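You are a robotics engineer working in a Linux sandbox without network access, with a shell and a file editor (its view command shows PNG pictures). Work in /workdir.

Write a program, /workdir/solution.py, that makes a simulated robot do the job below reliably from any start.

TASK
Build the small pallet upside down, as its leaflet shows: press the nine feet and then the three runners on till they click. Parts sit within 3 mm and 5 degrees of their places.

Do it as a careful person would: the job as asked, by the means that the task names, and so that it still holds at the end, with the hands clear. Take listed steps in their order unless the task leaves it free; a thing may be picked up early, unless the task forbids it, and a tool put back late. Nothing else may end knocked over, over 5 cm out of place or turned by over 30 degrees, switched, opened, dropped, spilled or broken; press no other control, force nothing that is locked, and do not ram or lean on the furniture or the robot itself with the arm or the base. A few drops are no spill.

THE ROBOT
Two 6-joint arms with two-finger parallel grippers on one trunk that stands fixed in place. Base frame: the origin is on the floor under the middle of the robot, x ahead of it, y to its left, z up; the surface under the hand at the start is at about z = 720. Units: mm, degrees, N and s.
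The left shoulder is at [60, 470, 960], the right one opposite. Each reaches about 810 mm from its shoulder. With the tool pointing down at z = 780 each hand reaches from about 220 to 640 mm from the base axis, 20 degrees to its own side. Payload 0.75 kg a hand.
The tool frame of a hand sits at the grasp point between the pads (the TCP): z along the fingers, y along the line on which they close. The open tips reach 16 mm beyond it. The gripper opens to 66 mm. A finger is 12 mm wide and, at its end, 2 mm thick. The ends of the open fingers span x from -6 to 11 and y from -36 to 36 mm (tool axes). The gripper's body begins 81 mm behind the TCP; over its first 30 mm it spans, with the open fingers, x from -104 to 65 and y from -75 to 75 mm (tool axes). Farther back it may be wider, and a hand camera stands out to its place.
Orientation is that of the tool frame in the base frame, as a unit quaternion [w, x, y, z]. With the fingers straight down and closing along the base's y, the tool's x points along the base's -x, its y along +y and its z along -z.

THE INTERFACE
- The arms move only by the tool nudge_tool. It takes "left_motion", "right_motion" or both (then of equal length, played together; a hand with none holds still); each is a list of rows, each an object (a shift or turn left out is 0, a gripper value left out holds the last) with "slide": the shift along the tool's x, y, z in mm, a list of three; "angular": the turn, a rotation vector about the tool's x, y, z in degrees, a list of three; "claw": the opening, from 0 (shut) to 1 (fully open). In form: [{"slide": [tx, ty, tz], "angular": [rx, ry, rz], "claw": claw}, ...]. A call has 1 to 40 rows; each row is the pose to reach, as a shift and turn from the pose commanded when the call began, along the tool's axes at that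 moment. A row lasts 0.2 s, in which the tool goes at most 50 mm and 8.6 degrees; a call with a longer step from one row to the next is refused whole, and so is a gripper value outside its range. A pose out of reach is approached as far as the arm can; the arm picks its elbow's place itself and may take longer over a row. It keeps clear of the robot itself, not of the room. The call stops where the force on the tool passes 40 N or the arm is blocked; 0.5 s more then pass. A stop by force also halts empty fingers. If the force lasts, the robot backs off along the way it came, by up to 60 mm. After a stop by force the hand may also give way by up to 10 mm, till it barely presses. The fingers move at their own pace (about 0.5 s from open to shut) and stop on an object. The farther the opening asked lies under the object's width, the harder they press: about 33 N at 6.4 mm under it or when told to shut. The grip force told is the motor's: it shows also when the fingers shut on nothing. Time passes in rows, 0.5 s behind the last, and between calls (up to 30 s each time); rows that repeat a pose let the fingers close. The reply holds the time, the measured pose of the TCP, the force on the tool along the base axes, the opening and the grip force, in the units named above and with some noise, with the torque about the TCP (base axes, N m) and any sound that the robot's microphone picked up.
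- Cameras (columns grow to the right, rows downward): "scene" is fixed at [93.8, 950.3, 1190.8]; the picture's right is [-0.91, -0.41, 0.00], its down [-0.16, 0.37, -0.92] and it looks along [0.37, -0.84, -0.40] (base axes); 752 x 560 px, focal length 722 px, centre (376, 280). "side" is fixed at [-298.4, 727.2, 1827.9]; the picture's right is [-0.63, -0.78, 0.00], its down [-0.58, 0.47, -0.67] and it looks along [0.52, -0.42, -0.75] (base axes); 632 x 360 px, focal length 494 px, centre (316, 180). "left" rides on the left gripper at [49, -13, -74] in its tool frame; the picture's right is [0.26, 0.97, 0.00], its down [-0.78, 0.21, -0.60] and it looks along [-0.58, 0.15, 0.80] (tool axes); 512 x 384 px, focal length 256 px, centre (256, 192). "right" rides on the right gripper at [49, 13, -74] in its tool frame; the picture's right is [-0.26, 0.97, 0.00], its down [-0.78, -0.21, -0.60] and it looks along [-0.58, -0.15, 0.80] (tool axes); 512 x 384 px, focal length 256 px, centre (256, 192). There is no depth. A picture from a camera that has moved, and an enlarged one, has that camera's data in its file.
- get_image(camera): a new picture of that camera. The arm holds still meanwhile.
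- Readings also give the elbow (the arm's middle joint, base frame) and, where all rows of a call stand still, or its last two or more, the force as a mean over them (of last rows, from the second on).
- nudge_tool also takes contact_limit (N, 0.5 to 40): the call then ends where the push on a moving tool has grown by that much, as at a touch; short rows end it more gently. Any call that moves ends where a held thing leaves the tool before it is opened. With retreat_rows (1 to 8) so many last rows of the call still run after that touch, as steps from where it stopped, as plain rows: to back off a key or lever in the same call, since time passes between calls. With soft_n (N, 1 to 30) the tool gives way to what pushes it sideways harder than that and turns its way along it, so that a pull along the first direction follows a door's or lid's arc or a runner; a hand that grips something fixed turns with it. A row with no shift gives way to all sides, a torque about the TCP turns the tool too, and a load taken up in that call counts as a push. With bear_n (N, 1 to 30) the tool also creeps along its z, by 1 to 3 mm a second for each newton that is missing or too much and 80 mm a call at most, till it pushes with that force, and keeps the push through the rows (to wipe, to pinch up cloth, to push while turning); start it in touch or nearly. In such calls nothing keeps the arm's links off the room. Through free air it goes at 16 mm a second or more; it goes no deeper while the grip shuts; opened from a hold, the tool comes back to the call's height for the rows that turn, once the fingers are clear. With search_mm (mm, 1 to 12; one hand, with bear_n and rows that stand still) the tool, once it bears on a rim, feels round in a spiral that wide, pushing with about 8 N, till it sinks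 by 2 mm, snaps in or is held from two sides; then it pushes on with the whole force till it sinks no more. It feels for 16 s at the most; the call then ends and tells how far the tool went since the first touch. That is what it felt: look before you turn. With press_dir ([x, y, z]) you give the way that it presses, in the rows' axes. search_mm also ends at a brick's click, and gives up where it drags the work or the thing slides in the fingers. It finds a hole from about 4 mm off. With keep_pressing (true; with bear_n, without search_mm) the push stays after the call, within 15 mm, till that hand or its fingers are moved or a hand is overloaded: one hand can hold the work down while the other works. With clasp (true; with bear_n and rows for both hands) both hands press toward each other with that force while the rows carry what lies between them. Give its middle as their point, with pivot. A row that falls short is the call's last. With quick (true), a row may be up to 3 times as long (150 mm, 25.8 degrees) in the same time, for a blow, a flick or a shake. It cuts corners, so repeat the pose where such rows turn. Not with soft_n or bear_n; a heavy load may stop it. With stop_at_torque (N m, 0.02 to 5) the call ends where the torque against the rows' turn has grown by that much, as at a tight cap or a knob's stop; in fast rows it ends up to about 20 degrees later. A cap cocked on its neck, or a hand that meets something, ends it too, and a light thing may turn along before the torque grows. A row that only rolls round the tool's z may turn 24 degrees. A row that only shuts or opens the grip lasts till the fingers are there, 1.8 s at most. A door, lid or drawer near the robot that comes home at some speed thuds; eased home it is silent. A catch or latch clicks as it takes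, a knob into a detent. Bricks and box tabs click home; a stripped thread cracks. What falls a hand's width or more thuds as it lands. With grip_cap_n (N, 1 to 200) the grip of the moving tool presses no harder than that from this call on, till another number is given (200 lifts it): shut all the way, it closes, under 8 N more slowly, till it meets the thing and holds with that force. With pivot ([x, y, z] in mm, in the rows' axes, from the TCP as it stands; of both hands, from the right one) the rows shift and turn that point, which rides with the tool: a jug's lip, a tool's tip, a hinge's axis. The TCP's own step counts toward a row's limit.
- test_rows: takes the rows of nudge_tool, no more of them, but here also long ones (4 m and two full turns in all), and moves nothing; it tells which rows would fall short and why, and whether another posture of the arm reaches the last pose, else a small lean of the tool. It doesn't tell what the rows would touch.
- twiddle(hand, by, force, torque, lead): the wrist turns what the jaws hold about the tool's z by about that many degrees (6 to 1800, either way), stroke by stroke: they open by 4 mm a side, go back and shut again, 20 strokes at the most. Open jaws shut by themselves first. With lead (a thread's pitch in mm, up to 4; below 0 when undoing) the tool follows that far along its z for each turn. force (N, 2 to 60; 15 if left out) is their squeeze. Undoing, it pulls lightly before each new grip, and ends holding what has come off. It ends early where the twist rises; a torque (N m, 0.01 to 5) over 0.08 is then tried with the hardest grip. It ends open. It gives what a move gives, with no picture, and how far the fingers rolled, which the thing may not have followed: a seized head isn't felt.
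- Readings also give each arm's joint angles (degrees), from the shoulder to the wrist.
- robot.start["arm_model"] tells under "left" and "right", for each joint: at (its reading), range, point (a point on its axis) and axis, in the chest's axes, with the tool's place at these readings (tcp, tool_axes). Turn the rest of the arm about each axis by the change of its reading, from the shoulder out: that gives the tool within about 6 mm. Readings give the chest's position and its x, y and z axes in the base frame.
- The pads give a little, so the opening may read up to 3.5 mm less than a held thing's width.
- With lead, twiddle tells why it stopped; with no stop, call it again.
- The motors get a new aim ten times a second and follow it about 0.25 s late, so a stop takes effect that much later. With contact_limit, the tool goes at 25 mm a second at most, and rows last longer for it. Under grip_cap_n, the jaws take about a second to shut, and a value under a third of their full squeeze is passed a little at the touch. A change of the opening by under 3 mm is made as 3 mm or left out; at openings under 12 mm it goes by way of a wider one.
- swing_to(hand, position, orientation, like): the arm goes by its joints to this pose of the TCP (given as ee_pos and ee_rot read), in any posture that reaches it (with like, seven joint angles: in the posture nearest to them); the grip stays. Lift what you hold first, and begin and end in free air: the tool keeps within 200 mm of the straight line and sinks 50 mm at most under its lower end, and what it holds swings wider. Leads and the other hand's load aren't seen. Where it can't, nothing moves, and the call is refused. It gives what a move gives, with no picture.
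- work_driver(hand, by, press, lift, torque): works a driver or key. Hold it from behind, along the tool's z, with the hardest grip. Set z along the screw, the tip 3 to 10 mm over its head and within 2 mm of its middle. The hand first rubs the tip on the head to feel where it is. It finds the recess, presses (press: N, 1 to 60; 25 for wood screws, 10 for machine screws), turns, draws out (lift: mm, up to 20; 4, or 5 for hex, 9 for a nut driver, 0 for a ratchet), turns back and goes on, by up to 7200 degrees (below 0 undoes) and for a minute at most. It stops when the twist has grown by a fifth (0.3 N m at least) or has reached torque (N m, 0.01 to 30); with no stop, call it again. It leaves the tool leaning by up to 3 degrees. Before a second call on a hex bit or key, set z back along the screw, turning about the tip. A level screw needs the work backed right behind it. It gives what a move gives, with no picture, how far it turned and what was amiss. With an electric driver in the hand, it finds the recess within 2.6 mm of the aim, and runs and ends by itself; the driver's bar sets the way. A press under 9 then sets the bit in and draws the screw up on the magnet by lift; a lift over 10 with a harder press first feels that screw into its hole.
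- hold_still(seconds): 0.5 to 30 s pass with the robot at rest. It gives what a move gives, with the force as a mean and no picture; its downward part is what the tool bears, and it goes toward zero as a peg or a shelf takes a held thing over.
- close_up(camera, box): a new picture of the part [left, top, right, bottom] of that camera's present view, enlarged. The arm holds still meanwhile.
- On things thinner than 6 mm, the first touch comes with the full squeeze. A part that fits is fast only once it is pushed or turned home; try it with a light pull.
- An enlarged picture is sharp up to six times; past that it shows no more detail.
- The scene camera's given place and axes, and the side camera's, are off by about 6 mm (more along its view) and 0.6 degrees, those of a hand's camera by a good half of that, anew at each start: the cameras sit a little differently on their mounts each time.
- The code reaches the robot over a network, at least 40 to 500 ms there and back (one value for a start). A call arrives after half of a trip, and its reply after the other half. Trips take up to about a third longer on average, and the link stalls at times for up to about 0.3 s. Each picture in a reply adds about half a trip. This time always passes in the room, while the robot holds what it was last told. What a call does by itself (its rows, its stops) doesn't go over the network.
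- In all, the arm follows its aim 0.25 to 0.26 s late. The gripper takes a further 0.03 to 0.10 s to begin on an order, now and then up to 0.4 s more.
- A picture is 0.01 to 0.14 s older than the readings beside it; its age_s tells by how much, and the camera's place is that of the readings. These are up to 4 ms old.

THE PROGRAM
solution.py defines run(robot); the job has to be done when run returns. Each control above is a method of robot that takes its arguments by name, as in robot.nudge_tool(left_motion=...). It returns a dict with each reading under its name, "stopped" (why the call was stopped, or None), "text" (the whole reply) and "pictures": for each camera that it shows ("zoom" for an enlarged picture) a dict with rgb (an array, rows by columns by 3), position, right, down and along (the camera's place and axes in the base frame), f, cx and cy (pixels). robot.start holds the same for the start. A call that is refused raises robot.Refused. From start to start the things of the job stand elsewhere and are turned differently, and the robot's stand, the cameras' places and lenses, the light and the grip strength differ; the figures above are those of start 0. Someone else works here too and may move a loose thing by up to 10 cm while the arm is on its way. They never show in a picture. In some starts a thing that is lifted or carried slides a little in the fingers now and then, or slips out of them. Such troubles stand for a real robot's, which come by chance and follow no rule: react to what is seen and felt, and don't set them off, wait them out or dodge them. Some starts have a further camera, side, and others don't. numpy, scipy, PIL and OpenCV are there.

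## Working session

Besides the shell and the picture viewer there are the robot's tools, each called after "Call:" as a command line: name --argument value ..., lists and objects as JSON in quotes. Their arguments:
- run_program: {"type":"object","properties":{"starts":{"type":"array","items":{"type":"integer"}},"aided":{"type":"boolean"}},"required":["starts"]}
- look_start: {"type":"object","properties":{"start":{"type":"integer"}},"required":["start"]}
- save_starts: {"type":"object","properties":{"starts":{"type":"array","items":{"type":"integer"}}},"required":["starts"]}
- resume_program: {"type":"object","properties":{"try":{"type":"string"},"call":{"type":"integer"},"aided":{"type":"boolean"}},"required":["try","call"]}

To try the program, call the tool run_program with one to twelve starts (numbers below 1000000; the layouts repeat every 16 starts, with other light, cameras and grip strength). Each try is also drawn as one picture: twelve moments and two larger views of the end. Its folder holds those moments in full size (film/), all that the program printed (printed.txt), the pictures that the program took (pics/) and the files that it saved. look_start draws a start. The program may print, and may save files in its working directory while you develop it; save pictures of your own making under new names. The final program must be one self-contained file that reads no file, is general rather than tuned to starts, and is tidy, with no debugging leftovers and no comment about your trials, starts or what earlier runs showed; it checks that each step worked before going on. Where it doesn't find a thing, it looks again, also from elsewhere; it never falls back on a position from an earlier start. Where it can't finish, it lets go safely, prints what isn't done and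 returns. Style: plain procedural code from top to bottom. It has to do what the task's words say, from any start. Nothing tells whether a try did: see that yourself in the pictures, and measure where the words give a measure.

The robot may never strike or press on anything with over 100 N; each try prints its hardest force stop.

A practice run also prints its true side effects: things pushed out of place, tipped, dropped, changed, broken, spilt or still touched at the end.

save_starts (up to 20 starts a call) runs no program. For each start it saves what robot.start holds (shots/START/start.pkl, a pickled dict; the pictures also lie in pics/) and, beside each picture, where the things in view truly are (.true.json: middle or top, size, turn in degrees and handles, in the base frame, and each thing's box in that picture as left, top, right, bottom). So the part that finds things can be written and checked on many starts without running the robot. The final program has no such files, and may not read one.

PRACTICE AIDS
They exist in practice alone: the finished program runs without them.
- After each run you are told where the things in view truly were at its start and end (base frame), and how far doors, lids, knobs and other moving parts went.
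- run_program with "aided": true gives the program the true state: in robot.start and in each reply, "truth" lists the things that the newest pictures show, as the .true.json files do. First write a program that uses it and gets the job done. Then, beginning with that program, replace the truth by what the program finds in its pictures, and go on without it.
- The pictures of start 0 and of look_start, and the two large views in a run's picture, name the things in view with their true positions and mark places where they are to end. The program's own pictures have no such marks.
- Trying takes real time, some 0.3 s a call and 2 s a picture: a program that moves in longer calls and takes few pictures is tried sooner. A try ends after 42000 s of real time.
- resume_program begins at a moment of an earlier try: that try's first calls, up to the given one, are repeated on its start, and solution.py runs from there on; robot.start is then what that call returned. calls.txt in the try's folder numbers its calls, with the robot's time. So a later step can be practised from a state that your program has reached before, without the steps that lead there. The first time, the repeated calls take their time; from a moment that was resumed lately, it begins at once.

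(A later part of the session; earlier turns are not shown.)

Call:
run_program --starts '[232,233,234,235,236,237,238,239,240,241,242,243]'

```text
start 232: the program ran to its end; ended at 585 s after 387 calls; force stops 0; side effects: none; picture: runs/039_start232/film.png
truly, at the start (base frame, mm): pallet deck middle [445.0, 80.0, 733.0], turned -90.0 degrees; pallet foot middle [378.0, 512.0, 756.0], turned -96.0 degrees; pallet foot middle [369.0, 436.0, 756.0], turned -96.0 degrees; pallet foot middle [361.0, 361.0, 756.0], turned -96.0 degrees; pallet foot middle [465.0, 502.0, 756.0], turned -96.0 degrees; pallet foot middle [457.0, 427.0, 756.0], turned -96.0 degrees; pallet foot middle [448.0, 351.0, 756.0], turned -96.0 degrees; pallet foot middle [552.0, 492.0, 756.0], turned -96.0 degrees; pallet foot middle [544.0, 417.0, 756.0], turned -96.0 degrees; pallet foot middle [535.0, 341.0, 756.0], turned -96.0 degrees; pallet runner middle [443.0, -187.0, 737.0], turned -88.0 degrees; pallet runner middle [446.0, -265.0, 737.0], turned -88.0 degrees; pallet runner middle [449.0, -343.0, 737.0], turned -88.0 degrees; foot tray middle [457.0, 427.0, 725.0], turned -96.0 degrees; runner tray middle [446.0, -265.0, 724.0], turned -88.0 degrees
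truly, at the end (base frame, mm): pallet deck middle [446.0, 81.0, 733.0], turned -90.0 degrees; pallet foot middle [564.0, 249.0, 766.0], turned -126.0 degrees; pallet foot middle [564.0, 81.0, 766.0], turned 164.0 degrees; pallet foot middle [564.0, -87.0, 766.0], turned 164.0 degrees; pallet foot middle [446.0, 249.0, 766.0], turned -137.0 degrees; pallet foot middle [446.0, 81.0, 766.0], turned -167.0 degrees; pallet foot middle [446.0, -87.0, 766.0], turned 114.0 degrees; pallet foot middle [328.0, 249.0, 766.0], turned -137.0 degrees; pallet foot middle [328.0, 81.0, 766.0], turned 174.0 degrees; pallet foot middle [328.0, -87.0, 766.0], turned -176.0 degrees; pallet runner middle [446.0, 249.0, 799.0], turned -90.0 degrees; pallet runner middle [446.0, 81.0, 799.0], turned -90.0 degrees; pallet runner middle [446.0, -87.0, 799.0], turned -90.0 degrees; foot tray middle [457.0, 427.0, 725.0], turned -96.0 degrees; runner tray middle [446.0, -265.0, 724.0], turned -88.0 degrees; left full carton flap middle [534.0, -605.0, 1122.0], turned to 243.0 degrees (shut 0.0, open 190.0)
truly, parts that move: left full carton flap turns from 0 (shut) to 190 (open) degrees: 243 at the start, 243 to 243 on the way, 243 at the end; barcode reader clear key slides from 0 (shut) to 2 (open) mm: -0 at the start, -0 to -0 on the way, -0 at the end
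The pallet is built.

start 233: the program ran to its end; ended at 931 s after 517 calls; force stops 0; side effects: none; picture: runs/039_start233/film.png
truly, at the start (base frame, mm): pallet deck middle [482.0, 125.0, 733.0], turned -89.0 degrees; pallet foot middle [392.0, 546.0, 756.0], turned -90.0 degrees; pallet foot middle [392.0, 470.0, 756.0], turned -90.0 degrees; pallet foot middle [392.0, 394.0, 756.0], turned -90.0 degrees; pallet foot middle [480.0, 546.0, 756.0], turned -90.0 degrees; pallet foot middle [480.0, 470.0, 756.0], turned -90.0 degrees; pallet foot middle [480.0, 394.0, 756.0], turned -90.0 degrees; pallet foot middle [568.0, 546.0, 756.0], turned -90.0 degrees; pallet foot middle [568.0, 470.0, 756.0], turned -90.0 degrees; pallet foot middle [658.0, 454.0, 743.0], turned 137.0 degrees; pallet runner middle [459.0, -148.0, 737.0], turned -86.0 degrees; pallet runner middle [465.0, -226.0, 737.0], turned -86.0 degrees; pallet runner middle [471.0, -303.0, 737.0], turned -86.0 degrees; foot tray middle [480.0, 470.0, 725.0], turned -90.0 degrees; runner tray middle [465.0, -226.0, 724.0], turned -86.0 degrees
truly, at the end (base frame, mm): pallet deck middle [482.0, 125.0, 733.0], turned -89.0 degrees; pallet foot middle [392.0, 546.0, 756.0], turned -90.0 degrees; pallet foot middle [392.0, 470.0, 756.0], turned -90.0 degrees; pallet foot middle [422.0, 48.0, 764.0], turned -97.0 degrees; pallet foot middle [480.0, 546.0, 756.0], turned -90.0 degrees; pallet foot middle [480.0, 470.0, 756.0], turned -90.0 degrees; pallet foot middle [480.0, 394.0, 756.0], turned -90.0 degrees; pallet foot middle [568.0, 546.0, 756.0], turned -90.0 degrees; pallet foot middle [568.0, 470.0, 756.0], turned -90.0 degrees; pallet foot middle [658.0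, 454.0, 743.0], turned 137.0 degrees; pallet runner middle [459.0, -148.0, 737.0], turned -86.0 degrees; pallet runner middle [465.0, -226.0, 737.0], turned -86.0 degrees; pallet runner middle [471.0, -303.0, 737.0], turned -86.0 degrees; foot tray middle [480.0, 470.0, 725.0], turned -90.0 degrees; left full carton flap middle [584.0, -555.0, 1122.0], turned to 243.0 degrees (shut 0.0, open 190.0); runner tray middle [465.0, -226.0, 724.0], turned -86.0 degrees
truly, parts that move: left full carton flap turns from 0 (shut) to 190 (open) degrees: 243 at the start, 243 to 243 on the way, 243 at the end; barcode reader power key slides from 0 (shut) to 2 (open) mm: -0 at the start, -0 to -0 on the way, -0 at the end; barcode reader clear key slides from 0 (shut) to 2 (open) mm: -0 at the start, -0 to -0 on the way, -0 at the end; near full carton flap turns from 0 (shut) to 190 (open) degrees: 267 at the start, 267 to 267 on the way, 267 at the end
trying again: a part slipped from the right hand
Not finished (no part could be pressed into the next seat): 9 feet and 3 runners are not pressed on.

start 234: the program ran to its end; ended at 766 s after 471 calls; force stops 0; side effects: none; picture: runs/039_start234/film.png
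truly, at the start (base frame, mm): pallet deck middle [514.0, -26.0, 733.0], turned -91.0 degrees; pallet foot middle [442.0, 396.0, 756.0], turned -90.0 degrees; pallet foot middle [442.0, 320.0, 756.0], turned -90.0 degrees; pallet foot middle [442.0, 244.0, 756.0], turned -90.0 degrees; pallet foot middle [530.0, 396.0, 756.0], turned -90.0 degrees; pallet foot middle [530.0, 320.0, 756.0], turned -90.0 degrees; pallet foot middle [530.0, 244.0, 756.0], turned -90.0 degrees; pallet foot middle [618.0, 396.0, 756.0], turned -90.0 degrees; pallet foot middle [618.0, 320.0, 756.0], turned -90.0 degrees; pallet foot middle [727.0, 358.0, 743.0], turned 142.0 degrees; pallet runner middle [556.0, -318.0, 737.0], turned -101.0 degrees; pallet runner middle [541.0, -395.0, 737.0], turned -101.0 degrees; pallet runner middle [526.0, -471.0, 737.0], turned -101.0 degrees; foot tray middle [530.0, 320.0, 725.0], turned -90.0 degrees; runner tray middle [541.0, -395.0, 724.0], turned -101.0 degrees
truly, at the end (base frame, mm): pallet deck middle [519.0, -23.0, 733.0], turned -91.0 degrees; pallet foot middle [639.0, 144.0, 766.0], turned 150.0 degrees; pallet foot middle [637.0, -24.0, 766.0], turned -120.0 degrees; pallet foot middle [635.0, -192.0, 766.0], turned -109.0 degrees; pallet foot middle [521.0, 145.0, 766.0], turned -110.0 degrees; pallet foot middle [519.0, -23.0, 766.0], turned -169.0 degrees; pallet foot middle [517.0, -191.0, 766.0], turned -109.0 degrees; pallet foot middle [401.0, -22.0, 766.0], turned -140.0 degrees; pallet foot middle [399.0, -190.0, 766.0], turned -60.0 degrees; pallet foot middle [403.0, 146.0, 766.0], turned 24.0 degrees; pallet runner middle [521.0, 145.0, 799.0], turned -91.0 degrees; pallet runner middle [519.0, -23.0, 799.0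], turned -91.0 degrees; pallet runner middle [517.0, -191.0, 799.0], turned -90.0 degrees; runner tray middle [541.0, -394.0, 724.0], turned -101.0 degrees; foot tray middle [530.0, 320.0, 725.0], turned -90.0 degrees; barcode reader middle [440.0, 640.0, 742.0], turned -30.0 degrees
truly, parts that move: barcode reader clear key slides from 0 (shut) to 2 (open) mm: -0 at the start, -0 to -0 on the way, -0 at the end
The pallet is built.

start 235: the program ran to its end; ended at 732 s after 466 calls; force stops 0; side effects: none; picture: runs/039_start235/film.png
truly, at the start (base frame, mm): pallet deck middle [466.0, -23.0, 733.0], turned -89.0 degrees; pallet foot middle [382.0, 402.0, 756.0], turned -90.0 degrees; pallet foot middle [383.0, 326.0, 756.0], turned -90.0 degrees; pallet foot middle [383.0, 250.0, 756.0], turned -90.0 degrees; pallet foot middle [470.0, 402.0, 756.0], turned -90.0 degrees; pallet foot middle [471.0, 326.0, 756.0], turned -90.0 degrees; pallet foot middle [471.0, 250.0, 756.0], turned -90.0 degrees; pallet foot middle [577.0, 410.0, 747.0], turned -171.0 degrees; pallet foot middle [559.0, 327.0, 756.0], turned -90.0 degrees; pallet foot middle [643.0, 307.0, 743.0], turned 134.0 degrees; pallet runner middle [507.0, -295.0, 737.0], turned -82.0 degrees; pallet runner middle [518.0, -373.0, 737.0], turned -82.0 degrees; pallet runner middle [528.0, -450.0, 737.0], turned -82.0 degrees; foot tray middle [471.0, 326.0, 725.0], turned -90.0 degrees; runner tray middle [518.0, -373.0, 724.0], turned -82.0 degrees
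truly, at the end (base frame, mm): pallet deck middle [468.0, -24.0, 733.0], turned -89.0 degrees; pallet foot middle [585.0, 145.0, 766.0], turned -60.0 degrees; pallet foot middle [586.0, -23.0, 766.0], turned -101.0 degrees; pallet foot middle [588.0, -191.0, 766.0], turned -120.0 degrees; pallet foot middle [467.0, 144.0, 766.0], turned -120.0 degrees; pallet foot middle [468.0, -24.0, 766.0], turned -80.0 degrees; pallet foot middle [470.0, -192.0, 766.0], turned -110.0 degrees; pallet foot middle [351.0, -25.0, 766.0], turned 9.0 degrees; pallet foot middle [352.0, -193.0, 766.0], turned -130.0 degrees; pallet foot middle [349.0, 143.0, 766.0], turned 10.0 degrees; pallet runner middle [467.0, 144.0, 799.0], turned -89.0 degrees; pallet runner middle [468.0, -24.0, 799.0], turned -89.0 degrees; pallet runner middle [470.0, -192.0, 799.0], turned -89.0 degrees; barcode reader clear key middle [366.0, 638.0, 763.0], slid to -0.0 (shut 0.0, open 2.0); foot tray middle [471.0, 324.0, 725.0], turned -90.0 degrees; runner tray middle [518.0, -373.0, 724.0], turned -82.0 degrees
truly, parts that move: left full carton flap turns from 0 (shut) to 190 (open) degrees: 243 at the start, 243 to 243 on the way, 243 at the end; barcode reader clear key slides from 0 (shut) to 2 (open) mm: -0 at the start, -0 to -0 on the way, -0 at the end; barcode reader power key slides from 0 (shut) to 2 (open) mm: -0 at the start, -0 to -0 on the way, -0 at the end
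The pallet is built.

start 236: the program ran to its end; ended at 768 s after 496 calls; force stops 0; side effects: none; picture: runs/039_start236/film.png
truly, at the start (base frame, mm): pallet deck middle [492.0, -32.0, 733.0], turned -90.0 degrees; pallet foot middle [392.0, 396.0, 756.0], turned -90.0 degrees; pallet foot middle [392.0, 320.0, 756.0], turned -90.0 degrees; pallet foot middle [392.0, 244.0, 756.0], turned -90.0 degrees; pallet foot middle [480.0, 396.0, 756.0], turned -90.0 degrees; pallet foot middle [480.0, 320.0, 756.0], turned -90.0 degrees; pallet foot middle [480.0, 244.0, 756.0], turned -90.0 degrees; pallet foot middle [568.0, 396.0, 756.0], turned -90.0 degrees; pallet foot middle [565.0, 334.0, 747.0], turned 131.0 degrees; pallet foot middle [698.0, 191.0, 743.0], turned 120.0 degrees; pallet runner middle [458.0, -303.0, 737.0], turned -90.0 degrees; pallet runner middle [458.0, -381.0, 737.0], turned -90.0 degrees; pallet runner middle [458.0, -459.0, 737.0], turned -90.0 degrees; runner tray middle [458.0, -381.0, 724.0], turned -90.0 degrees; foot tray middle [480.0, 320.0, 725.0], turned -90.0 degrees
truly, at the end (base frame, mm): pallet deck middle [494.0, -33.0, 733.0], turned -90.0 degrees; pallet foot middle [612.0, 135.0, 766.0], turned 161.0 degrees; pallet foot middle [612.0, -33.0, 766.0], turned -129.0 degrees; pallet foot middle [612.0, -201.0, 766.0], turned -108.0 degrees; pallet foot middle [494.0, 135.0, 766.0], turned -120.0 degrees; pallet foot middle [494.0, -33.0, 766.0], turned 171.0 degrees; pallet foot middle [494.0, -201.0, 766.0], turned -109.0 degrees; pallet foot middle [376.0, -201.0, 766.0], turned -109.0 degrees; pallet foot middle [376.0, -33.0, 766.0], turned 165.0 degrees; pallet foot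 middle [376.0, 135.0, 766.0], turned 31.0 degrees; pallet runner middle [494.0, 135.0, 799.0], turned 90.0 degrees; pallet runner middle [494.0, -33.0, 799.0], turned -90.0 degrees; pallet runner middle [494.0, -201.0, 799.0], turned -90.0 degrees; runner tray middle [458.0, -380.0, 724.0], turned -90.0 degrees; foot tray middle [480.0, 320.0, 725.0], turned -90.0 degrees; barcode reader middle [390.0, 640.0, 742.0], turned -30.0 degrees
truly, parts that move: left full carton flap turns from 0 (shut) to 190 (open) degrees: 243 at the start, 243 to 243 on the way, 243 at the end; barcode reader clear key slides from 0 (shut) to 2 (open) mm: -0 at the start, -0 to -0 on the way, -0 at the end
The pallet is built.

start 237: the program ran to its end; ended at 752 s after 406 calls; force stops 0; side effects: none; picture: runs/039_start237/film.png
truly, at the start (base frame, mm): pallet deck middle [452.0, 77.0, 733.0], turned -89.0 degrees; pallet foot middle [342.0, 496.0, 756.0], turned -90.0 degrees; pallet foot middle [342.0, 420.0, 756.0], turned -90.0 degrees; pallet foot middle [342.0, 344.0, 756.0], turned -90.0 degrees; pallet foot middle [430.0, 496.0, 756.0], turned -90.0 degrees; pallet foot middle [430.0, 420.0, 756.0], turned -90.0 degrees; pallet foot middle [430.0, 344.0, 756.0], turned -90.0 degrees; pallet foot middle [518.0, 496.0, 756.0], turned -90.0 degrees; pallet foot middle [518.0, 420.0, 756.0], turned -90.0 degrees; pallet foot middle [518.0, 344.0, 756.0], turned -90.0 degrees; pallet runner middle [470.0, -214.0, 737.0], turned -103.0 degrees; pallet runner middle [453.0, -290.0, 737.0], turned -103.0 degrees; pallet runner middle [435.0, -366.0, 737.0], turned -103.0 degrees; foot tray middle [430.0, 420.0, 725.0], turned -90.0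 degrees; runner tray middle [453.0, -290.0, 724.0], turned -103.0 degrees
truly, at the end (base frame, mm): pallet deck middle [452.0, 77.0, 733.0], turned -89.0 degrees; pallet foot middle [567.0, 247.0, 766.0], turned -161.0 degrees; pallet foot middle [570.0, 79.0, 766.0], turned 130.0 degrees; pallet foot middle [573.0, -89.0, 766.0], turned 161.0 degrees; pallet foot middle [449.0, 245.0, 766.0], turned -119.0 degrees; pallet foot middle [452.0, 77.0, 766.0], turned -89.0 degrees; pallet foot middle [455.0, -91.0, 766.0], turned 111.0 degrees; pallet foot middle [331.0, 242.0, 766.0], turned -129.0 degrees; pallet foot middle [334.0, 74.0, 766.0], turned -178.0 degrees; pallet foot middle [337.0, -94.0, 766.0], turned -109.0 degrees; pallet runner middle [449.0, 245.0, 799.0], turned -89.0 degrees; pallet runner middle [452.0, 77.0, 799.0], turned -89.0 degrees; pallet runner middle [455.0, -91.0, 799.0], turned -89.0 degrees; foot tray middle [430.0, 420.0, 725.0], turned -90.0 degrees; runner tray middle [453.0, -290.0, 724.0], turned -103.0 degrees; left full carton flap middle [534.0, -605.0, 1122.0], turned to 243.0 degrees (shut 0.0, open 190.0)
truly, parts that move: left full carton flap turns from 0 (shut) to 190 (open) degrees: 243 at the start, 243 to 243 on the way, 243 at the end; barcode reader clear key slides from 0 (shut) to 2 (open) mm: -0 at the start, -0 to -0 on the way, -0 at the end
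trying again: a part has moved
The pallet is built.

start 238: the program ran to its end; ended at 710 s after 448 calls; force stops 0; side effects: none; picture: runs/039_start238/film.png
truly, at the start (base frame, mm): pallet deck middle [445.0, 80.0, 733.0], turned -90.0 degrees; pallet foot middle [341.0, 500.0, 756.0], turned -93.0 degrees; pallet foot middle [338.0, 424.0, 756.0], turned -93.0 degrees; pallet foot middle [334.0, 348.0, 756.0], turned -93.0 degrees; pallet foot middle [429.0, 496.0, 756.0], turned -93.0 degrees; pallet foot middle [426.0, 420.0, 756.0], turned -93.0 degrees; pallet foot middle [422.0, 344.0, 756.0], turned -93.0 degrees; pallet foot middle [517.0, 492.0, 756.0], turned -93.0 degrees; pallet foot middle [514.0, 416.0, 756.0], turned -93.0 degrees; pallet foot middle [607.0, 381.0, 743.0], turned 49.0 degrees; pallet runner middle [408.0, -178.0, 737.0], turned -90.0 degrees; pallet runner middle [408.0, -256.0, 737.0], turned -90.0 degrees; pallet runner middle [408.0, -334.0, 737.0], turned -90.0 degrees; foot tray middle [426.0, 420.0, 725.0], turned -93.0 degrees; runner tray middle [408.0, -256.0, 724.0], turned -90.0 degrees
truly, at the end (base frame, mm): pallet deck middle [446.0, 80.0, 733.0], turned -90.0 degrees; pallet foot middle [563.0, 249.0, 766.0], turned -44.0 degrees; pallet foot middle [564.0, 81.0, 766.0], turned 53.0 degrees; pallet foot middle [565.0, -87.0, 766.0], turned -65.0 degrees; pallet foot middle [445.0, 248.0, 766.0], turned -124.0 degrees; pallet foot middle [446.0, 80.0, 766.0], turned -94.0 degrees; pallet foot middle [447.0, -88.0, 766.0], turned 105.0 degrees; pallet foot middle [328.0, 80.0, 766.0], turned -155.0 degrees; pallet foot middle [329.0, -88.0, 766.0], turned 166.0 degrees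; pallet foot middle [327.0, 248.0, 766.0], turned -142.0 degrees; pallet runner middle [445.0, 248.0, 799.0], turned -90.0 degrees; pallet runner middle [446.0, 80.0, 799.0], turned -90.0 degrees; pallet runner middle [447.0, -88.0, 799.0], turned -90.0 degrees; foot tray middle [426.0, 420.0, 725.0], turned -93.0 degrees; runner tray middle [408.0, -256.0, 724.0], turned -90.0 degrees; left full carton flap middle [534.0, -605.0, 1122.0], turned to 243.0 degrees (shut 0.0, open 190.0)
truly, parts that move: left full carton flap turns from 0 (shut) to 190 (open) degrees: 243 at the start, 243 to 243 on the way, 243 at the end; barcode reader clear key slides from 0 (shut) to 2 (open) mm: -0 at the start, -0 to -0 on the way, -0 at the end
trying again: a part has moved
The pallet is built.

start 239: the program ran to its end; ended at 793 s after 503 calls; force stops 0; side effects: none; picture: runs/039_start239/film.png
truly, at the start (base frame, mm): pallet deck middle [497.0, 80.0, 733.0], turned -90.0 degrees; pallet foot middle [396.0, 486.0, 756.0], turned -90.0 degrees; pallet foot middle [396.0, 410.0, 756.0], turned -90.0 degrees; pallet foot middle [396.0, 334.0, 756.0], turned -90.0 degrees; pallet foot middle [484.0, 486.0, 756.0], turned -90.0 degrees; pallet foot middle [484.0, 410.0, 756.0], turned -90.0 degrees; pallet foot middle [484.0, 334.0, 756.0], turned -90.0 degrees; pallet foot middle [591.0, 487.0, 749.0], turned -64.0 degrees; pallet foot middle [572.0, 410.0, 756.0], turned -90.0 degrees; pallet foot middle [655.0, 354.0, 743.0], turned 58.0 degrees; pallet runner middle [468.0, -211.0, 737.0], turned -89.0 degrees; pallet runner middle [469.0, -289.0, 737.0], turned -89.0 degrees; pallet runner middle [470.0, -367.0, 737.0],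 turned -89.0 degrees; foot tray middle [484.0, 410.0, 725.0], turned -90.0 degrees; runner tray middle [469.0, -289.0, 724.0], turned -89.0 degrees
truly, at the end (base frame, mm): pallet deck middle [501.0, 80.0, 733.0], turned -90.0 degrees; pallet foot middle [618.0, 249.0, 766.0], turned -108.0 degrees; pallet foot middle [619.0, 81.0, 766.0], turned 132.0 degrees; pallet foot middle [621.0, -87.0, 766.0], turned -106.0 degrees; pallet foot middle [500.0, 248.0, 766.0], turned -118.0 degrees; pallet foot middle [501.0, 80.0, 766.0], turned -78.0 degrees; pallet foot middle [503.0, -88.0, 766.0], turned -97.0 degrees; pallet foot middle [383.0, 79.0, 766.0], turned -89.0 degrees; pallet foot middle [385.0, -89.0, 766.0], turned -168.0 degrees; pallet foot middle [382.0, 247.0, 766.0], turned 78.0 degrees; pallet runner middle [500.0, 248.0, 799.0], turned -90.0 degrees; pallet runner middle [501.0, 80.0, 799.0], turned -90.0 degrees; pallet runner middle [503.0, -88.0, 799.0], turned -90.0 degrees; foot tray middle [484.0, 410.0, 725.0], turned -90.0 degrees; runner tray middle [469.0, -289.0, 724.0], turned -89.0 degrees; left full carton flap middle [584.0, -605.0, 1122.0], turned to 243.0 degrees (shut 0.0, open 190.0)
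truly, parts that move: left full carton flap turns from 0 (shut) to 190 (open) degrees: 243 at the start, 243 to 243 on the way, 243 at the end; barcode reader clear key slides from 0 (shut) to 2 (open) mm: -0 at the start, -0 to -0 on the way, -0 at the end
trying again: a part has moved
The pallet is built.

start 240: the program ran to its end; ended at 820 s after 512 calls; force stops 0; side effects: none; picture: runs/039_start240/film.png
truly, at the start (base frame, mm): pallet deck middle [406.0, 79.0, 733.0], turned -90.0 degrees; pallet foot middle [342.0, 496.0, 756.0], turned -90.0 degrees; pallet foot middle [342.0, 420.0, 756.0], turned -90.0 degrees; pallet foot middle [342.0, 344.0, 756.0], turned -90.0 degrees; pallet foot middle [430.0, 496.0, 756.0], turned -90.0 degrees; pallet foot middle [430.0, 420.0, 756.0], turned -90.0 degrees; pallet foot middle [430.0, 344.0, 756.0], turned -90.0 degrees; pallet foot middle [518.0, 496.0, 756.0], turned -90.0 degrees; pallet foot middle [518.0, 420.0, 756.0], turned -90.0 degrees; pallet foot middle [623.0, 448.0, 743.0], turned 154.0 degrees; pallet runner middle [451.0, -205.0, 737.0], turned -90.0 degrees; pallet runner middle [451.0, -283.0, 737.0], turned -90.0 degrees; pallet runner middle [451.0, -361.0, 737.0], turned -90.0 degrees; foot tray middle [430.0, 420.0, 725.0], turned -90.0 degrees; barcode reader middle [340.0, 740.0, 742.0], turned -30.0 degrees; pallet leaflet middle [738.0, 166.0, 853.0], turned -85.0 degrees
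truly, at the end (base frame, mm): pallet deck middle [406.0, 79.0, 733.0], turned -90.0 degrees; pallet foot middle [342.0, 496.0, 756.0], turned -90.0 degrees; pallet foot middle [342.0, 420.0, 756.0], turned -90.0 degrees; pallet foot middle [344.0, 4.0, 765.0], turned 83.0 degrees; pallet foot middle [430.0, 496.0, 756.0], turned -90.0 degrees; pallet foot middle [430.0, 420.0, 756.0], turned -90.0 degrees; pallet foot middle [430.0, 344.0, 756.0], turned -90.0 degrees; pallet foot middle [518.0, 496.0, 756.0], turned -90.0 degrees; pallet foot middle [518.0, 420.0, 756.0], turned -90.0 degrees; pallet foot middle [623.0, 448.0, 743.0], turned 154.0 degrees; pallet runner middle [451.0, -205.0, 737.0], turned -90.0 degrees; pallet runner middle [451.0, -283.0, 737.0], turned -90.0 degrees; pallet runner middle [451.0, -361.0, 737.0], turned -90.0 degrees; foot tray middle [430.0, 420.0, 725.0], turned -90.0 degrees; runner tray middle [451.0, -283.0, 724.0], turned -90.0 degrees; left full carton flap middle [534.0, -605.0, 1122.0], turned to 243.0 degrees (shut 0.0, open 190.0)
truly, parts that move: left full carton flap turns from 0 (shut) to 190 (open) degrees: 243 at the start, 243 to 243 on the way, 243 at the end; barcode reader clear key slides from 0 (shut) to 2 (open) mm: -0 at the start, -0 to -0 on the way, -0 at the end
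trying again: a part slipped from the right hand
Not finished (no part could be pressed into the next seat): 9 feet and 3 runners are not pressed on.

start 241: the program ran to its end; ended at 725 s after 460 calls; force stops 0; side effects: none; picture: runs/039_start241/film.png
truly, at the start (base frame, mm): pallet deck middle [456.0, 75.0, 733.0], turned -92.0 degrees; pallet foot middle [274.0, 515.0, 743.0], turned -132.0 degrees; pallet foot middle [342.0, 420.0, 756.0], turned -90.0 degrees; pallet foot middle [342.0, 344.0, 756.0], turned -90.0 degrees; pallet foot middle [430.0, 496.0, 756.0], turned -90.0 degrees; pallet foot middle [430.0, 420.0, 756.0], turned -90.0 degrees; pallet foot middle [430.0, 344.0, 756.0], turned -90.0 degrees; pallet foot middle [518.0, 496.0, 756.0], turned -90.0 degrees; pallet foot middle [518.0, 420.0, 756.0], turned -90.0 degrees; pallet foot middle [606.0, 424.0, 743.0], turned 142.0 degrees; pallet runner middle [440.0, -197.0, 737.0], turned -91.0 degrees; pallet runner middle [438.0, -275.0, 737.0], turned -91.0 degrees; pallet runner middle [436.0, -353.0, 737.0], turned -91.0 degrees; foot tray middle [430.0, 420.0, 725.0], turned -90.0 degrees; runner tray middle [438.0, -275.0, 724.0], turned -91.0 degrees; pallet leaflet middle [735.0, 112.0, 853.0], turned -90.0 degrees
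truly, at the end (base frame, mm): pallet deck middle [459.0, 75.0, 733.0], turned -92.0 degrees; pallet foot middle [341.0, 79.0, 766.0], turned -18.0 degrees; pallet foot middle [577.0, 71.0, 766.0], turned 3.0 degrees; pallet foot middle [571.0, -97.0, 766.0], turned -65.0 degrees; pallet foot middle [459.0, 75.0, 766.0], turned -132.0 degrees; pallet foot middle [453.0, -93.0, 766.0], turned 118.0 degrees; pallet foot middle [583.0, 238.0, 766.0], turned -63.0 degrees; pallet foot middle [335.0, -89.0, 766.0], turned -152.0 degrees; pallet foot middle [465.0, 243.0, 766.0], turned -72.0 degrees; pallet foot middle [347.0, 247.0, 766.0], turned -27.0 degrees; pallet runner middle [465.0, 243.0, 799.0], turned -92.0 degrees; pallet runner middle [459.0, 75.0, 799.0], turned -92.0 degrees; pallet runner middle [453.0, -93.0, 799.0], turned -92.0 degrees; foot tray middle [430.0, 420.0, 725.0], turned -90.0 degrees; runner tray middle [438.0, -275.0, 724.0], turned -91.0 degrees; left full carton flap middle [534.0, -605.0, 1122.0], turned to 243.0 degrees (shut 0.0, open 190.0)
truly, parts that move: left full carton flap turns from 0 (shut) to 190 (open) degrees: 243 at the start, 243 to 243 on the way, 243 at the end; barcode reader clear key slides from 0 (shut) to 2 (open) mm: -0 at the start, -0 to -0 on the way, -0 at the end
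trying again: a part slipped from the left hand
The pallet is built.

start 242: the program ran to its end; ended at 643 s after 423 calls; force stops 0; side effects: none; picture: runs/039_start242/film.png
truly, at the start (base frame, mm): pallet deck middle [420.0, 74.0, 733.0], turned -91.0 degrees; pallet foot middle [343.0, 495.0, 756.0], turned -92.0 degrees; pallet foot middle [340.0, 419.0, 756.0], turned -92.0 degrees; pallet foot middle [337.0, 343.0, 756.0], turned -92.0 degrees; pallet foot middle [431.0, 491.0, 756.0], turned -92.0 degrees; pallet foot middle [428.0, 415.0, 756.0], turned -92.0 degrees; pallet foot middle [425.0, 339.0, 756.0], turned -92.0 degrees; pallet foot middle [519.0, 487.0, 756.0], turned -92.0 degrees; pallet foot middle [516.0, 411.0, 756.0], turned -92.0 degrees; pallet foot middle [513.0, 336.0, 756.0], turned -92.0 degrees; pallet runner middle [430.0, -206.0, 737.0], turned -81.0 degrees; pallet runner middle [442.0, -283.0, 737.0], turned -81.0 degrees; pallet runner middle [454.0, -360.0, 737.0], turned -81.0 degrees; foot tray middle [428.0, 415.0, 725.0], turned -92.0 degrees; barcode reader middle [340.0, 740.0, 742.0], turned -30.0 degrees
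truly, at the end (base frame, mm): pallet deck middle [420.0, 76.0, 733.0], turned -92.0 degrees; pallet foot middle [543.0, 240.0, 766.0], turned -55.0 degrees; pallet foot middle [538.0, 73.0, 766.0], turned -35.0 degrees; pallet foot middle [533.0, -95.0, 766.0], turned -77.0 degrees; pallet foot middle [425.0, 244.0, 766.0], turned -125.0 degrees; pallet foot middle [420.0, 76.0, 766.0], turned -95.0 degrees; pallet foot middle [415.0, -92.0, 766.0], turned -55.0 degrees; pallet foot middle [302.0, 80.0, 766.0], turned -175.0 degrees; pallet foot middle [307.0, 248.0, 766.0], turned 121.0 degrees; pallet foot middle [297.0, -88.0, 766.0], turned -115.0 degrees; pallet runner middle [425.0, 244.0, 799.0], turned -92.0 degrees; pallet runner middle [420.0, 76.0, 799.0], turned -92.0 degrees; pallet runner middle [415.0, -92.0, 799.0], turned -92.0 degrees; foot tray middle [428.0, 415.0, 725.0], turned -92.0 degrees; runner tray middle [442.0, -283.0, 724.0], turned -81.0 degrees; left full carton flap middle [534.0, -605.0, 1122.0], turned to 243.0 degrees (shut 0.0, open 190.0)
truly, parts that move: left full carton flap turns from 0 (shut) to 190 (open) degrees: 243 at the start, 243 to 243 on the way, 243 at the end; barcode reader clear key slides from 0 (shut) to 2 (open) mm: -0 at the start, -0 to -0 on the way, -0 at the end
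trying again: a part has moved
The pallet is built.

start 243: the program ran to its end; ended at 730 s after 468 calls; force stops 0; side effects: none; picture: runs/039_start243/film.png
truly, at the start (base frame, mm): pallet deck middle [445.0, 130.0, 733.0], turned -90.0 degrees; pallet foot middle [337.0, 549.0, 756.0], turned -91.0 degrees; pallet foot middle [335.0, 473.0, 756.0], turned -91.0 degrees; pallet foot middle [333.0, 397.0, 756.0], turned -91.0 degrees; pallet foot middle [425.0, 547.0, 756.0], turned -91.0 degrees; pallet foot middle [423.0, 471.0, 756.0], turned -91.0 degrees; pallet foot middle [421.0, 395.0, 756.0], turned -91.0 degrees; pallet foot middle [513.0, 545.0, 756.0], turned -91.0 degrees; pallet foot middle [511.0, 469.0, 756.0], turned -91.0 degrees; pallet foot middle [509.0, 393.0, 756.0], turned -91.0 degrees; pallet runner middle [452.0, -170.0, 737.0], turned -103.0 degrees; pallet runner middle [435.0, -246.0, 737.0], turned -103.0 degrees; pallet runner middle [417.0, -322.0, 737.0], turned -103.0 degrees; foot tray middle [423.0, 471.0, 725.0], turned -91.0 degrees; pallet leaflet middle [744.0, 233.0, 853.0], turned -90.0 degrees; runner tray middle [435.0, -246.0, 724.0], turned -103.0 degrees
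truly, at the end (base frame, mm): pallet deck middle [446.0, 132.0, 733.0], turned -90.0 degrees; pallet foot middle [564.0, 132.0, 766.0], turned 169.0 degrees; pallet foot middle [565.0, -36.0, 766.0], turned 149.0 degrees; pallet foot middle [328.0, 299.0, 766.0], turned -156.0 degrees; pallet foot middle [446.0, 132.0, 766.0], turned -141.0 degrees; pallet foot middle [447.0, -36.0, 766.0], turned 149.0 degrees; pallet foot middle [564.0, 300.0, 766.0], turned -61.0 degrees; pallet foot middle [328.0, 131.0, 766.0], turned -152.0 degrees; pallet foot middle [329.0, -37.0, 766.0], turned 179.0 degrees; pallet foot middle [446.0, 300.0, 766.0], turned -141.0 degrees; pallet runner middle [446.0, 300.0, 799.0], turned -90.0 degrees; pallet runner middle [446.0, 132.0, 799.0], turned -90.0 degrees; pallet runner middle [447.0, -36.0, 799.0], turned -90.0 degrees; foot tray middle [423.0, 471.0, 725.0], turned -91.0 degrees; left full carton flap middle [534.0, -555.0, 1122.0], turned to 243.0 degrees (shut 0.0, open 190.0); runner tray middle [435.0, -246.0, 724.0], turned -103.0 degrees
truly, parts that move: left full carton flap turns from 0 (shut) to 190 (open) degrees: 243 at the start, 243 to 243 on the way, 243 at the end; barcode reader clear key slides from 0 (shut) to 2 (open) mm: -0 at the start, -0 to -0 on the way, -0 at the end; near full carton flap turns from 0 (shut) to 190 (open) degrees: 267 at the start, 267 to 267 on the way, 267 at the end
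trying again: a part has moved
trying again: a part slipped from the right hand
The pallet is built.
```

```bash
cd /workdir && for r in 039_start233 039_start240; do ls runs/$r | head -20; cat runs/$r/printed.txt; wc -l runs/$r/calls.txt; ls runs/$r/pics | wc -l; done; sed -n 40,140p runs/039_start233/calls.txt | cut -c1-200; cat rp.py
```

```text
calls.txt
film
film.png
pics
printed.txt
solution.py
trying again: a part slipped from the right hand
Not finished (no part could be pressed into the next seat): 9 feet and 3 runners are not pressed on.
517 runs/039_start233/calls.txt
268
calls.txt
film
film.png
pics
printed.txt
solution.py
trying again: a part slipped from the right hand
Not finished (no part could be pressed into the next seat): 9 feet and 3 runners are not pressed on.
512 runs/039_start240/calls.txt
268
40 87.7 s get_image
41 89.5 s nudge_tool
42 91.1 s nudge_tool
43 95.0 s nudge_tool
44 97.0 s nudge_tool
45 97.2 s get_image
46 99.8 s nudge_tool
47 100.1 s get_image
48 102.2 s nudge_tool
49 102.5 s get_image
50 104.7 s nudge_tool
51 104.9 s get_image
52 107.3 s nudge_tool
53 107.6 s get_image
54 109.8 s nudge_tool
55 110.0 s get_image
56 133.0 s nudge_tool
57 133.3 s get_image
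58 136.7 s nudge_tool
59 137.8 s nudge_tool
60 138.1 s get_image
61 139.7 s nudge_tool
62 141.1 s nudge_tool
63 142.6 s nudge_tool
64 146.9 s nudge_tool
65 147.2 s get_image
66 148.9 s nudge_tool
67 150.1 s nudge_tool
68 150.3 s get_image
69 151.9 s nudge_tool
70 153.1 s nudge_tool
71 154.7 s nudge_tool
72 157.1 s nudge_tool
73 158.6 s nudge_tool
74 162.8 s nudge_tool
75 167.2 s nudge_tool
76 167.4 s get_image
77 171.1 s nudge_tool
78 172.3 s nudge_tool
79 172.5 s get_image
80 174.1 s nudge_tool
81 175.5 s nudge_tool
82 177.1 s nudge_tool
83 180.9 s nudge_tool
84 182.7 s nudge_tool
85 184.3 s nudge_tool
86 188.3 s nudge_tool
87 190.2 s nudge_tool
88 190.5 s get_image
89 193.2 s nudge_tool
90 193.5 s get_image
91 195.7 s nudge_tool
92 196.0 s get_image
93 198.2 s nudge_tool
94 198.4 s get_image
95 200.9 s nudge_tool
96 201.2 s get_image
97 203.3 s nudge_tool
98 203.6 s get_image
99 236.3 s nudge_tool
100 236.7 s get_image
101 238.8 s nudge_tool
102 239.1 s get_image
103 241.3 s nudge_tool
104 241.5 s get_image
105 243.7 s nudge_tool
106 244.2 s get_image
107 277.3 s nudge_tool
108 281.5 s nudge_tool
109 281.8 s get_image
110 284.2 s nudge_tool
111 285.4 s nudge_tool
112 285.7 s get_image
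113 287.3 s nudge_tool
114 288.8 s nudge_tool
115 290.9 s nudge_tool
116 295.1 s nudge_tool
117 295.4 s get_image
118 297.3 s nudge_tool
119 298.4 s nudge_tool
120 298.7 s get_image
121 300.3 s nudge_tool
122 301.5 s nudge_tool
123 303.1 s nudge_tool
124 304.6 s nudge_tool
125 306.2 s nudge_tool
126 311.4 s nudge_tool
127 311.7 s get_image
128 315.6 s nudge_tool
129 316.8 s nudge_tool
130 317.1 s get_image
131 318.6 s nudge_tool
132 320.0 s nudge_tool
133 321.6 s nudge_tool
134 323.8 s nudge_tool
135 324.1 s get_image
136 326.0 s nudge_tool
137 327.2 s nudge_tool
138 327.5 s get_image
139 329.2 s nudge_tool
140 330.4 s nudge_tool
"""replay a final-build try from its pictures"""
import json,glob,sys,cv2,numpy as np,pickle,os
exec(open('src/core.py').read()+open('src/see.py').read()+open('src/job.py').read())
np.set_printoptions(precision=2,suppress=True,linewidth=170)
def pic(f):
    j=json.load(open(f[:-3]+'json'));j['rgb']=cv2.imread(f)[...,::-1].copy();return j
def init(run):
    st=pickle.load(open(sorted(glob.glob('shots/*/start.pkl'))[0],'rb'))
    class R: start=st
    set_up(R)
def vw(f,width=66):
    hand='left' if 'left' in f else 'right';arm=arms[hand];p=pic(f)
    axes=camera_axes_of(p)@arm['camera_axes'].T;place=np.array(p['position'])-axes@arm['camera_place']
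    c=arm['calibration'];arm['calibration']=np.zeros(18)
    q=solve_joints(hand,joints_for(hand,place,axes),place,axes);arm['calibration']=c;arm['q']=q
    v=view_of(p,*true_camera(hand,q));v.update(q=q,tool=tool(hand),width=width,name=os.path.basename(f));return layers(v)
def calib(run):
    init(run)
    for hand in SIDE:
        fits=[]
        for f in sorted(glob.glob(f'{run}/pics/*_{hand}.png'))[1:10]:
            v=vw(f);fit=locate_from_deck(v,50,6) if fits else locate_from_deck(v,170,16)
            if fit is None: print('none',f);continue
            fits.append(fit);m=fit_calibration(hand,fits,hand=='right')
        print(hand,m,arms[hand]['calibration'],world['deck'])
def desc(p): return f"{p['place'].round(0)} t{np.degrees(np.arccos(np.clip(p['axes'][2,2],-1,1))):.0f} {p['score']:.2f}"
def draw(v,parts):
    im=(255*(v['rgb'][...,::-1]/255.)**0.7).astype('u1').copy()
    for p in parts:
        pts,_,_=edge_marks(v,p['shape'],p['place'],p['axes'])
        for x,y in project(v,pts)[0]: cv2.circle(im,(int(round(x)),int(round(y))),1,(0,0,255),-1)
    cv2.putText(im,v['name'],(5,20),0,0.7,(0,255,255),2);return im
def sheet(ims,n=3):
    ims=ims+[ims[0]*0]*(-len(ims)%n);cv2.imwrite('v/a.png',np.vstack([np.hstack(ims[i:i+n]) for i in range(0,len(ims),n)]))
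```

View /workdir/runs/039_start233/film.png

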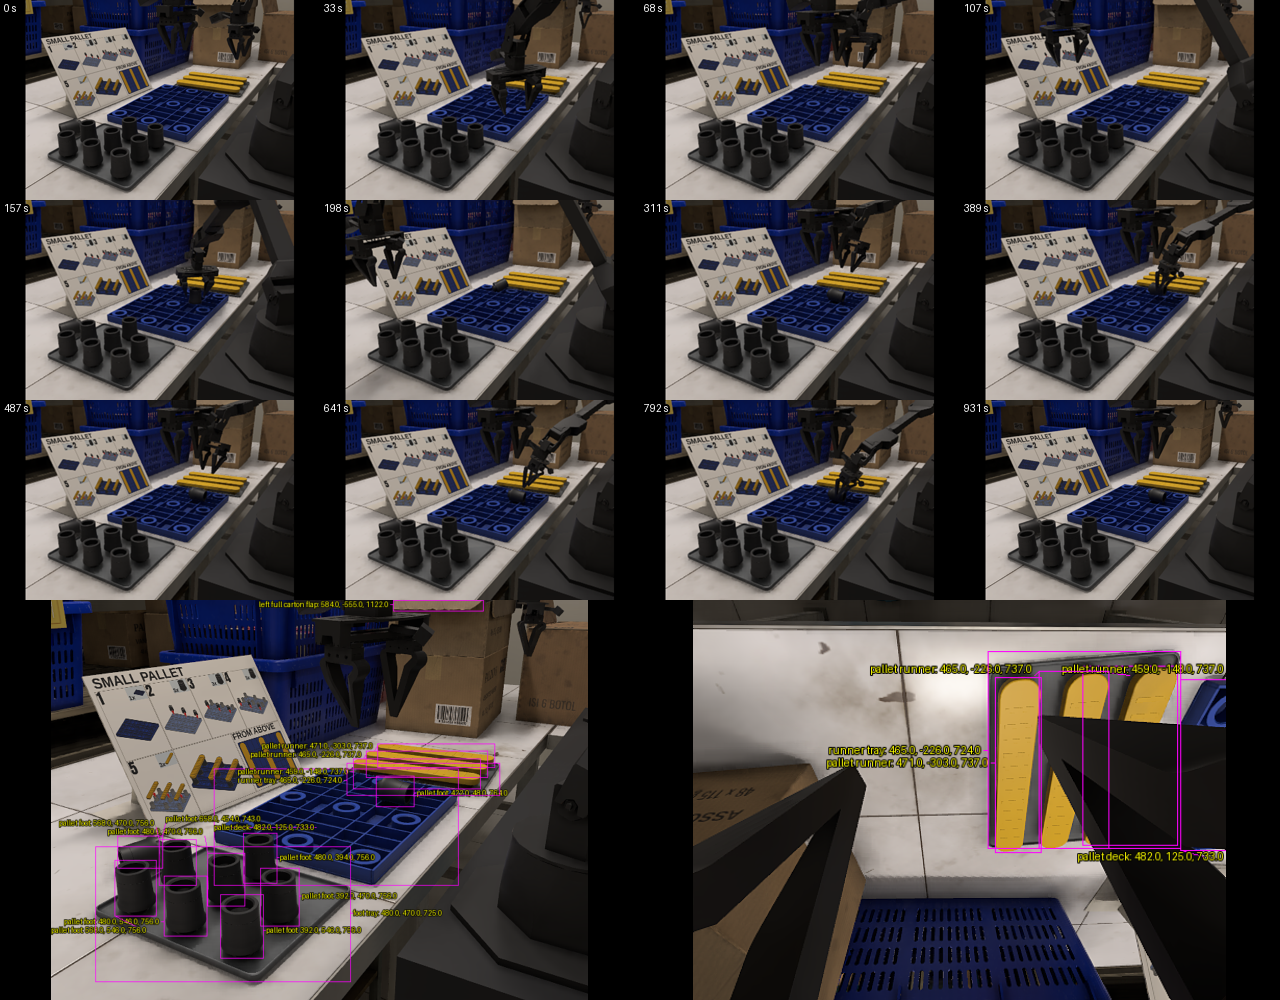

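View /workdir/runs/039_start240/film.png

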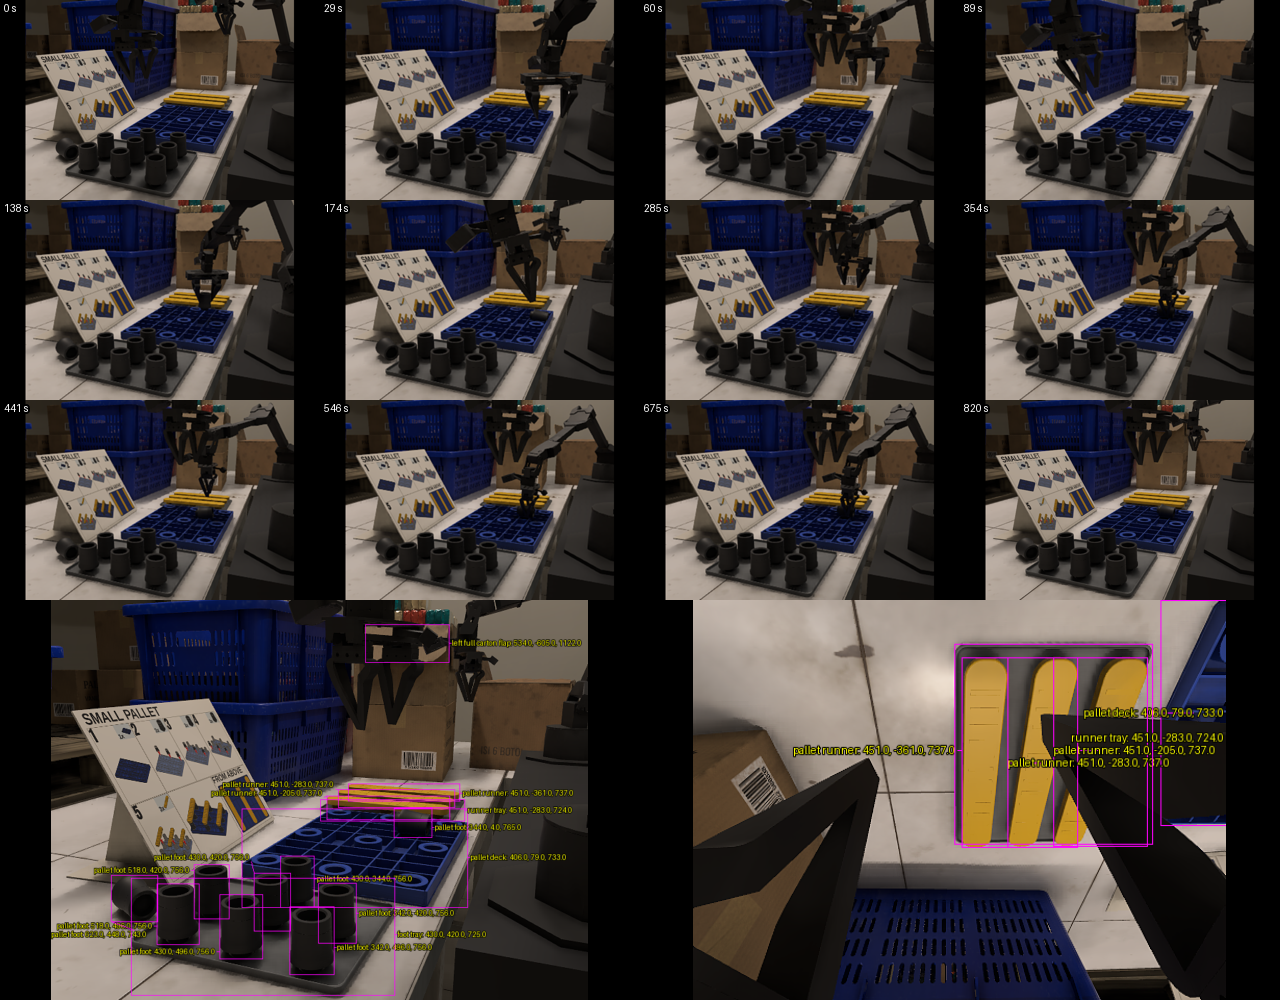

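```bash
cd /workdir && cat t31.py; ls shots; cat ed.py; ls shots/0 shots/0/pics
```

```text
exec(open('off.py').read())
np.set_printoptions(precision=0)
rng=np.random.default_rng(1)
for s in map(int,sys.argv[1:]):
    V=load(s);d=world['deck'];print('LAYOUT',s,d)
    world['loose']=find_runners(V[9:11],d[:2]+[0,-350],260,220);world['bench']=[0];note_trays()
    world['fitted']=[goal_at(FOOT, [x, y, FOOT_SEAT_Z], np.eye(3), True, seat=True) for x, y in SOCKETS]
    world['fitted']+=[goal_at(RUNNER, [0, y, RUNNER_SEAT_Z], np.eye(3), True, seat=True) for y in (COLUMN_Y, 0)]
    seat=goal_at(RUNNER, [0, -COLUMN_Y, RUNNER_SEAT_Z], np.eye(3), True, seat=True)
    sp=sorted(world['rack'],key=lambda r:-r[0][1])
    cases=[dict(on_tray(sp[0][0]+[0,25],about_z(sp[0][1]+5)@PEGS_UP)),dict(on_tray(sp[2][0]+[-20,-10],about_z(sp[2][1]-15)@PEGS_UP)),
      dict(place=on_deck(d,-20,-84,742),axes=about_z(d[2])@PEGS_UP),dict(place=on_deck(d,-20,84,742),axes=about_z(d[2])@PEGS_UP)]
    FT=world['fitted'][:]
    for n,case in enumerate(cases):
        world['fitted']=FT[:9] if n==3 else FT
        world['loose']=[dict(case,shape=RUNNER)];out=[]
        for k in range(4):
            try: c=next_move(seat)
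            except Mishap: out.append('NONE');break
            h=c['hand'];g=c['goal'];o=parts_besides(c['part'])
            p,R=tool_pose(c['load'],c['part'],c['spin']);c2,s2=best_spin(h,c['load'],part_at(g),o);p2,R2=tool_pose(c['load'],part_at(g),s2)
            out.append(f"{h[0]} w{c['load']['width']:.0f} c{c['cost']:.0f}/{c2:.0f}"+(f" {joints_for(h,p,R)} {joints_for(h,p2,R2)}" if c['load']['width']<40 else ''))
            world['loose']=[part_at(g)]
            if c['load']['width']<40: break
        print('  ',' > '.join(out))
0
1
10
11
12
13
14
15
2
3
4
5
6
7
8
9
def rep(t,a,b):
    assert t.count(a)==1,(t.count(a),a); return t.replace(a,b)
def fn(t,name,new):
    """replace top-level function"""
    i=t.index('def '+name+'(');k=t.find('\n\n\n',i)
    if k<0: k=len(t)-1
    return t[:i]+new.strip('\n')+t[k:]
class F:
    def __init__(s,n): s.n='/workdir/src/'+n+'.py';s.t=open(s.n).read()
    def rep(s,a,b): s.t=rep(s.t,a,b);return s
    def fn(s,n,new): s.t=fn(s.t,n,new);return s
    def save(s): open(s.n,'w').write(s.t)
shots/0:
pics
start.pkl

shots/0/pics:
000_left.json
000_left.png
000_left.true.json
000_right.json
000_right.png
000_right.true.json
000_scene.json
000_scene.png
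000_scene.true.json
000_side.json
000_side.png
000_side.true.json
```

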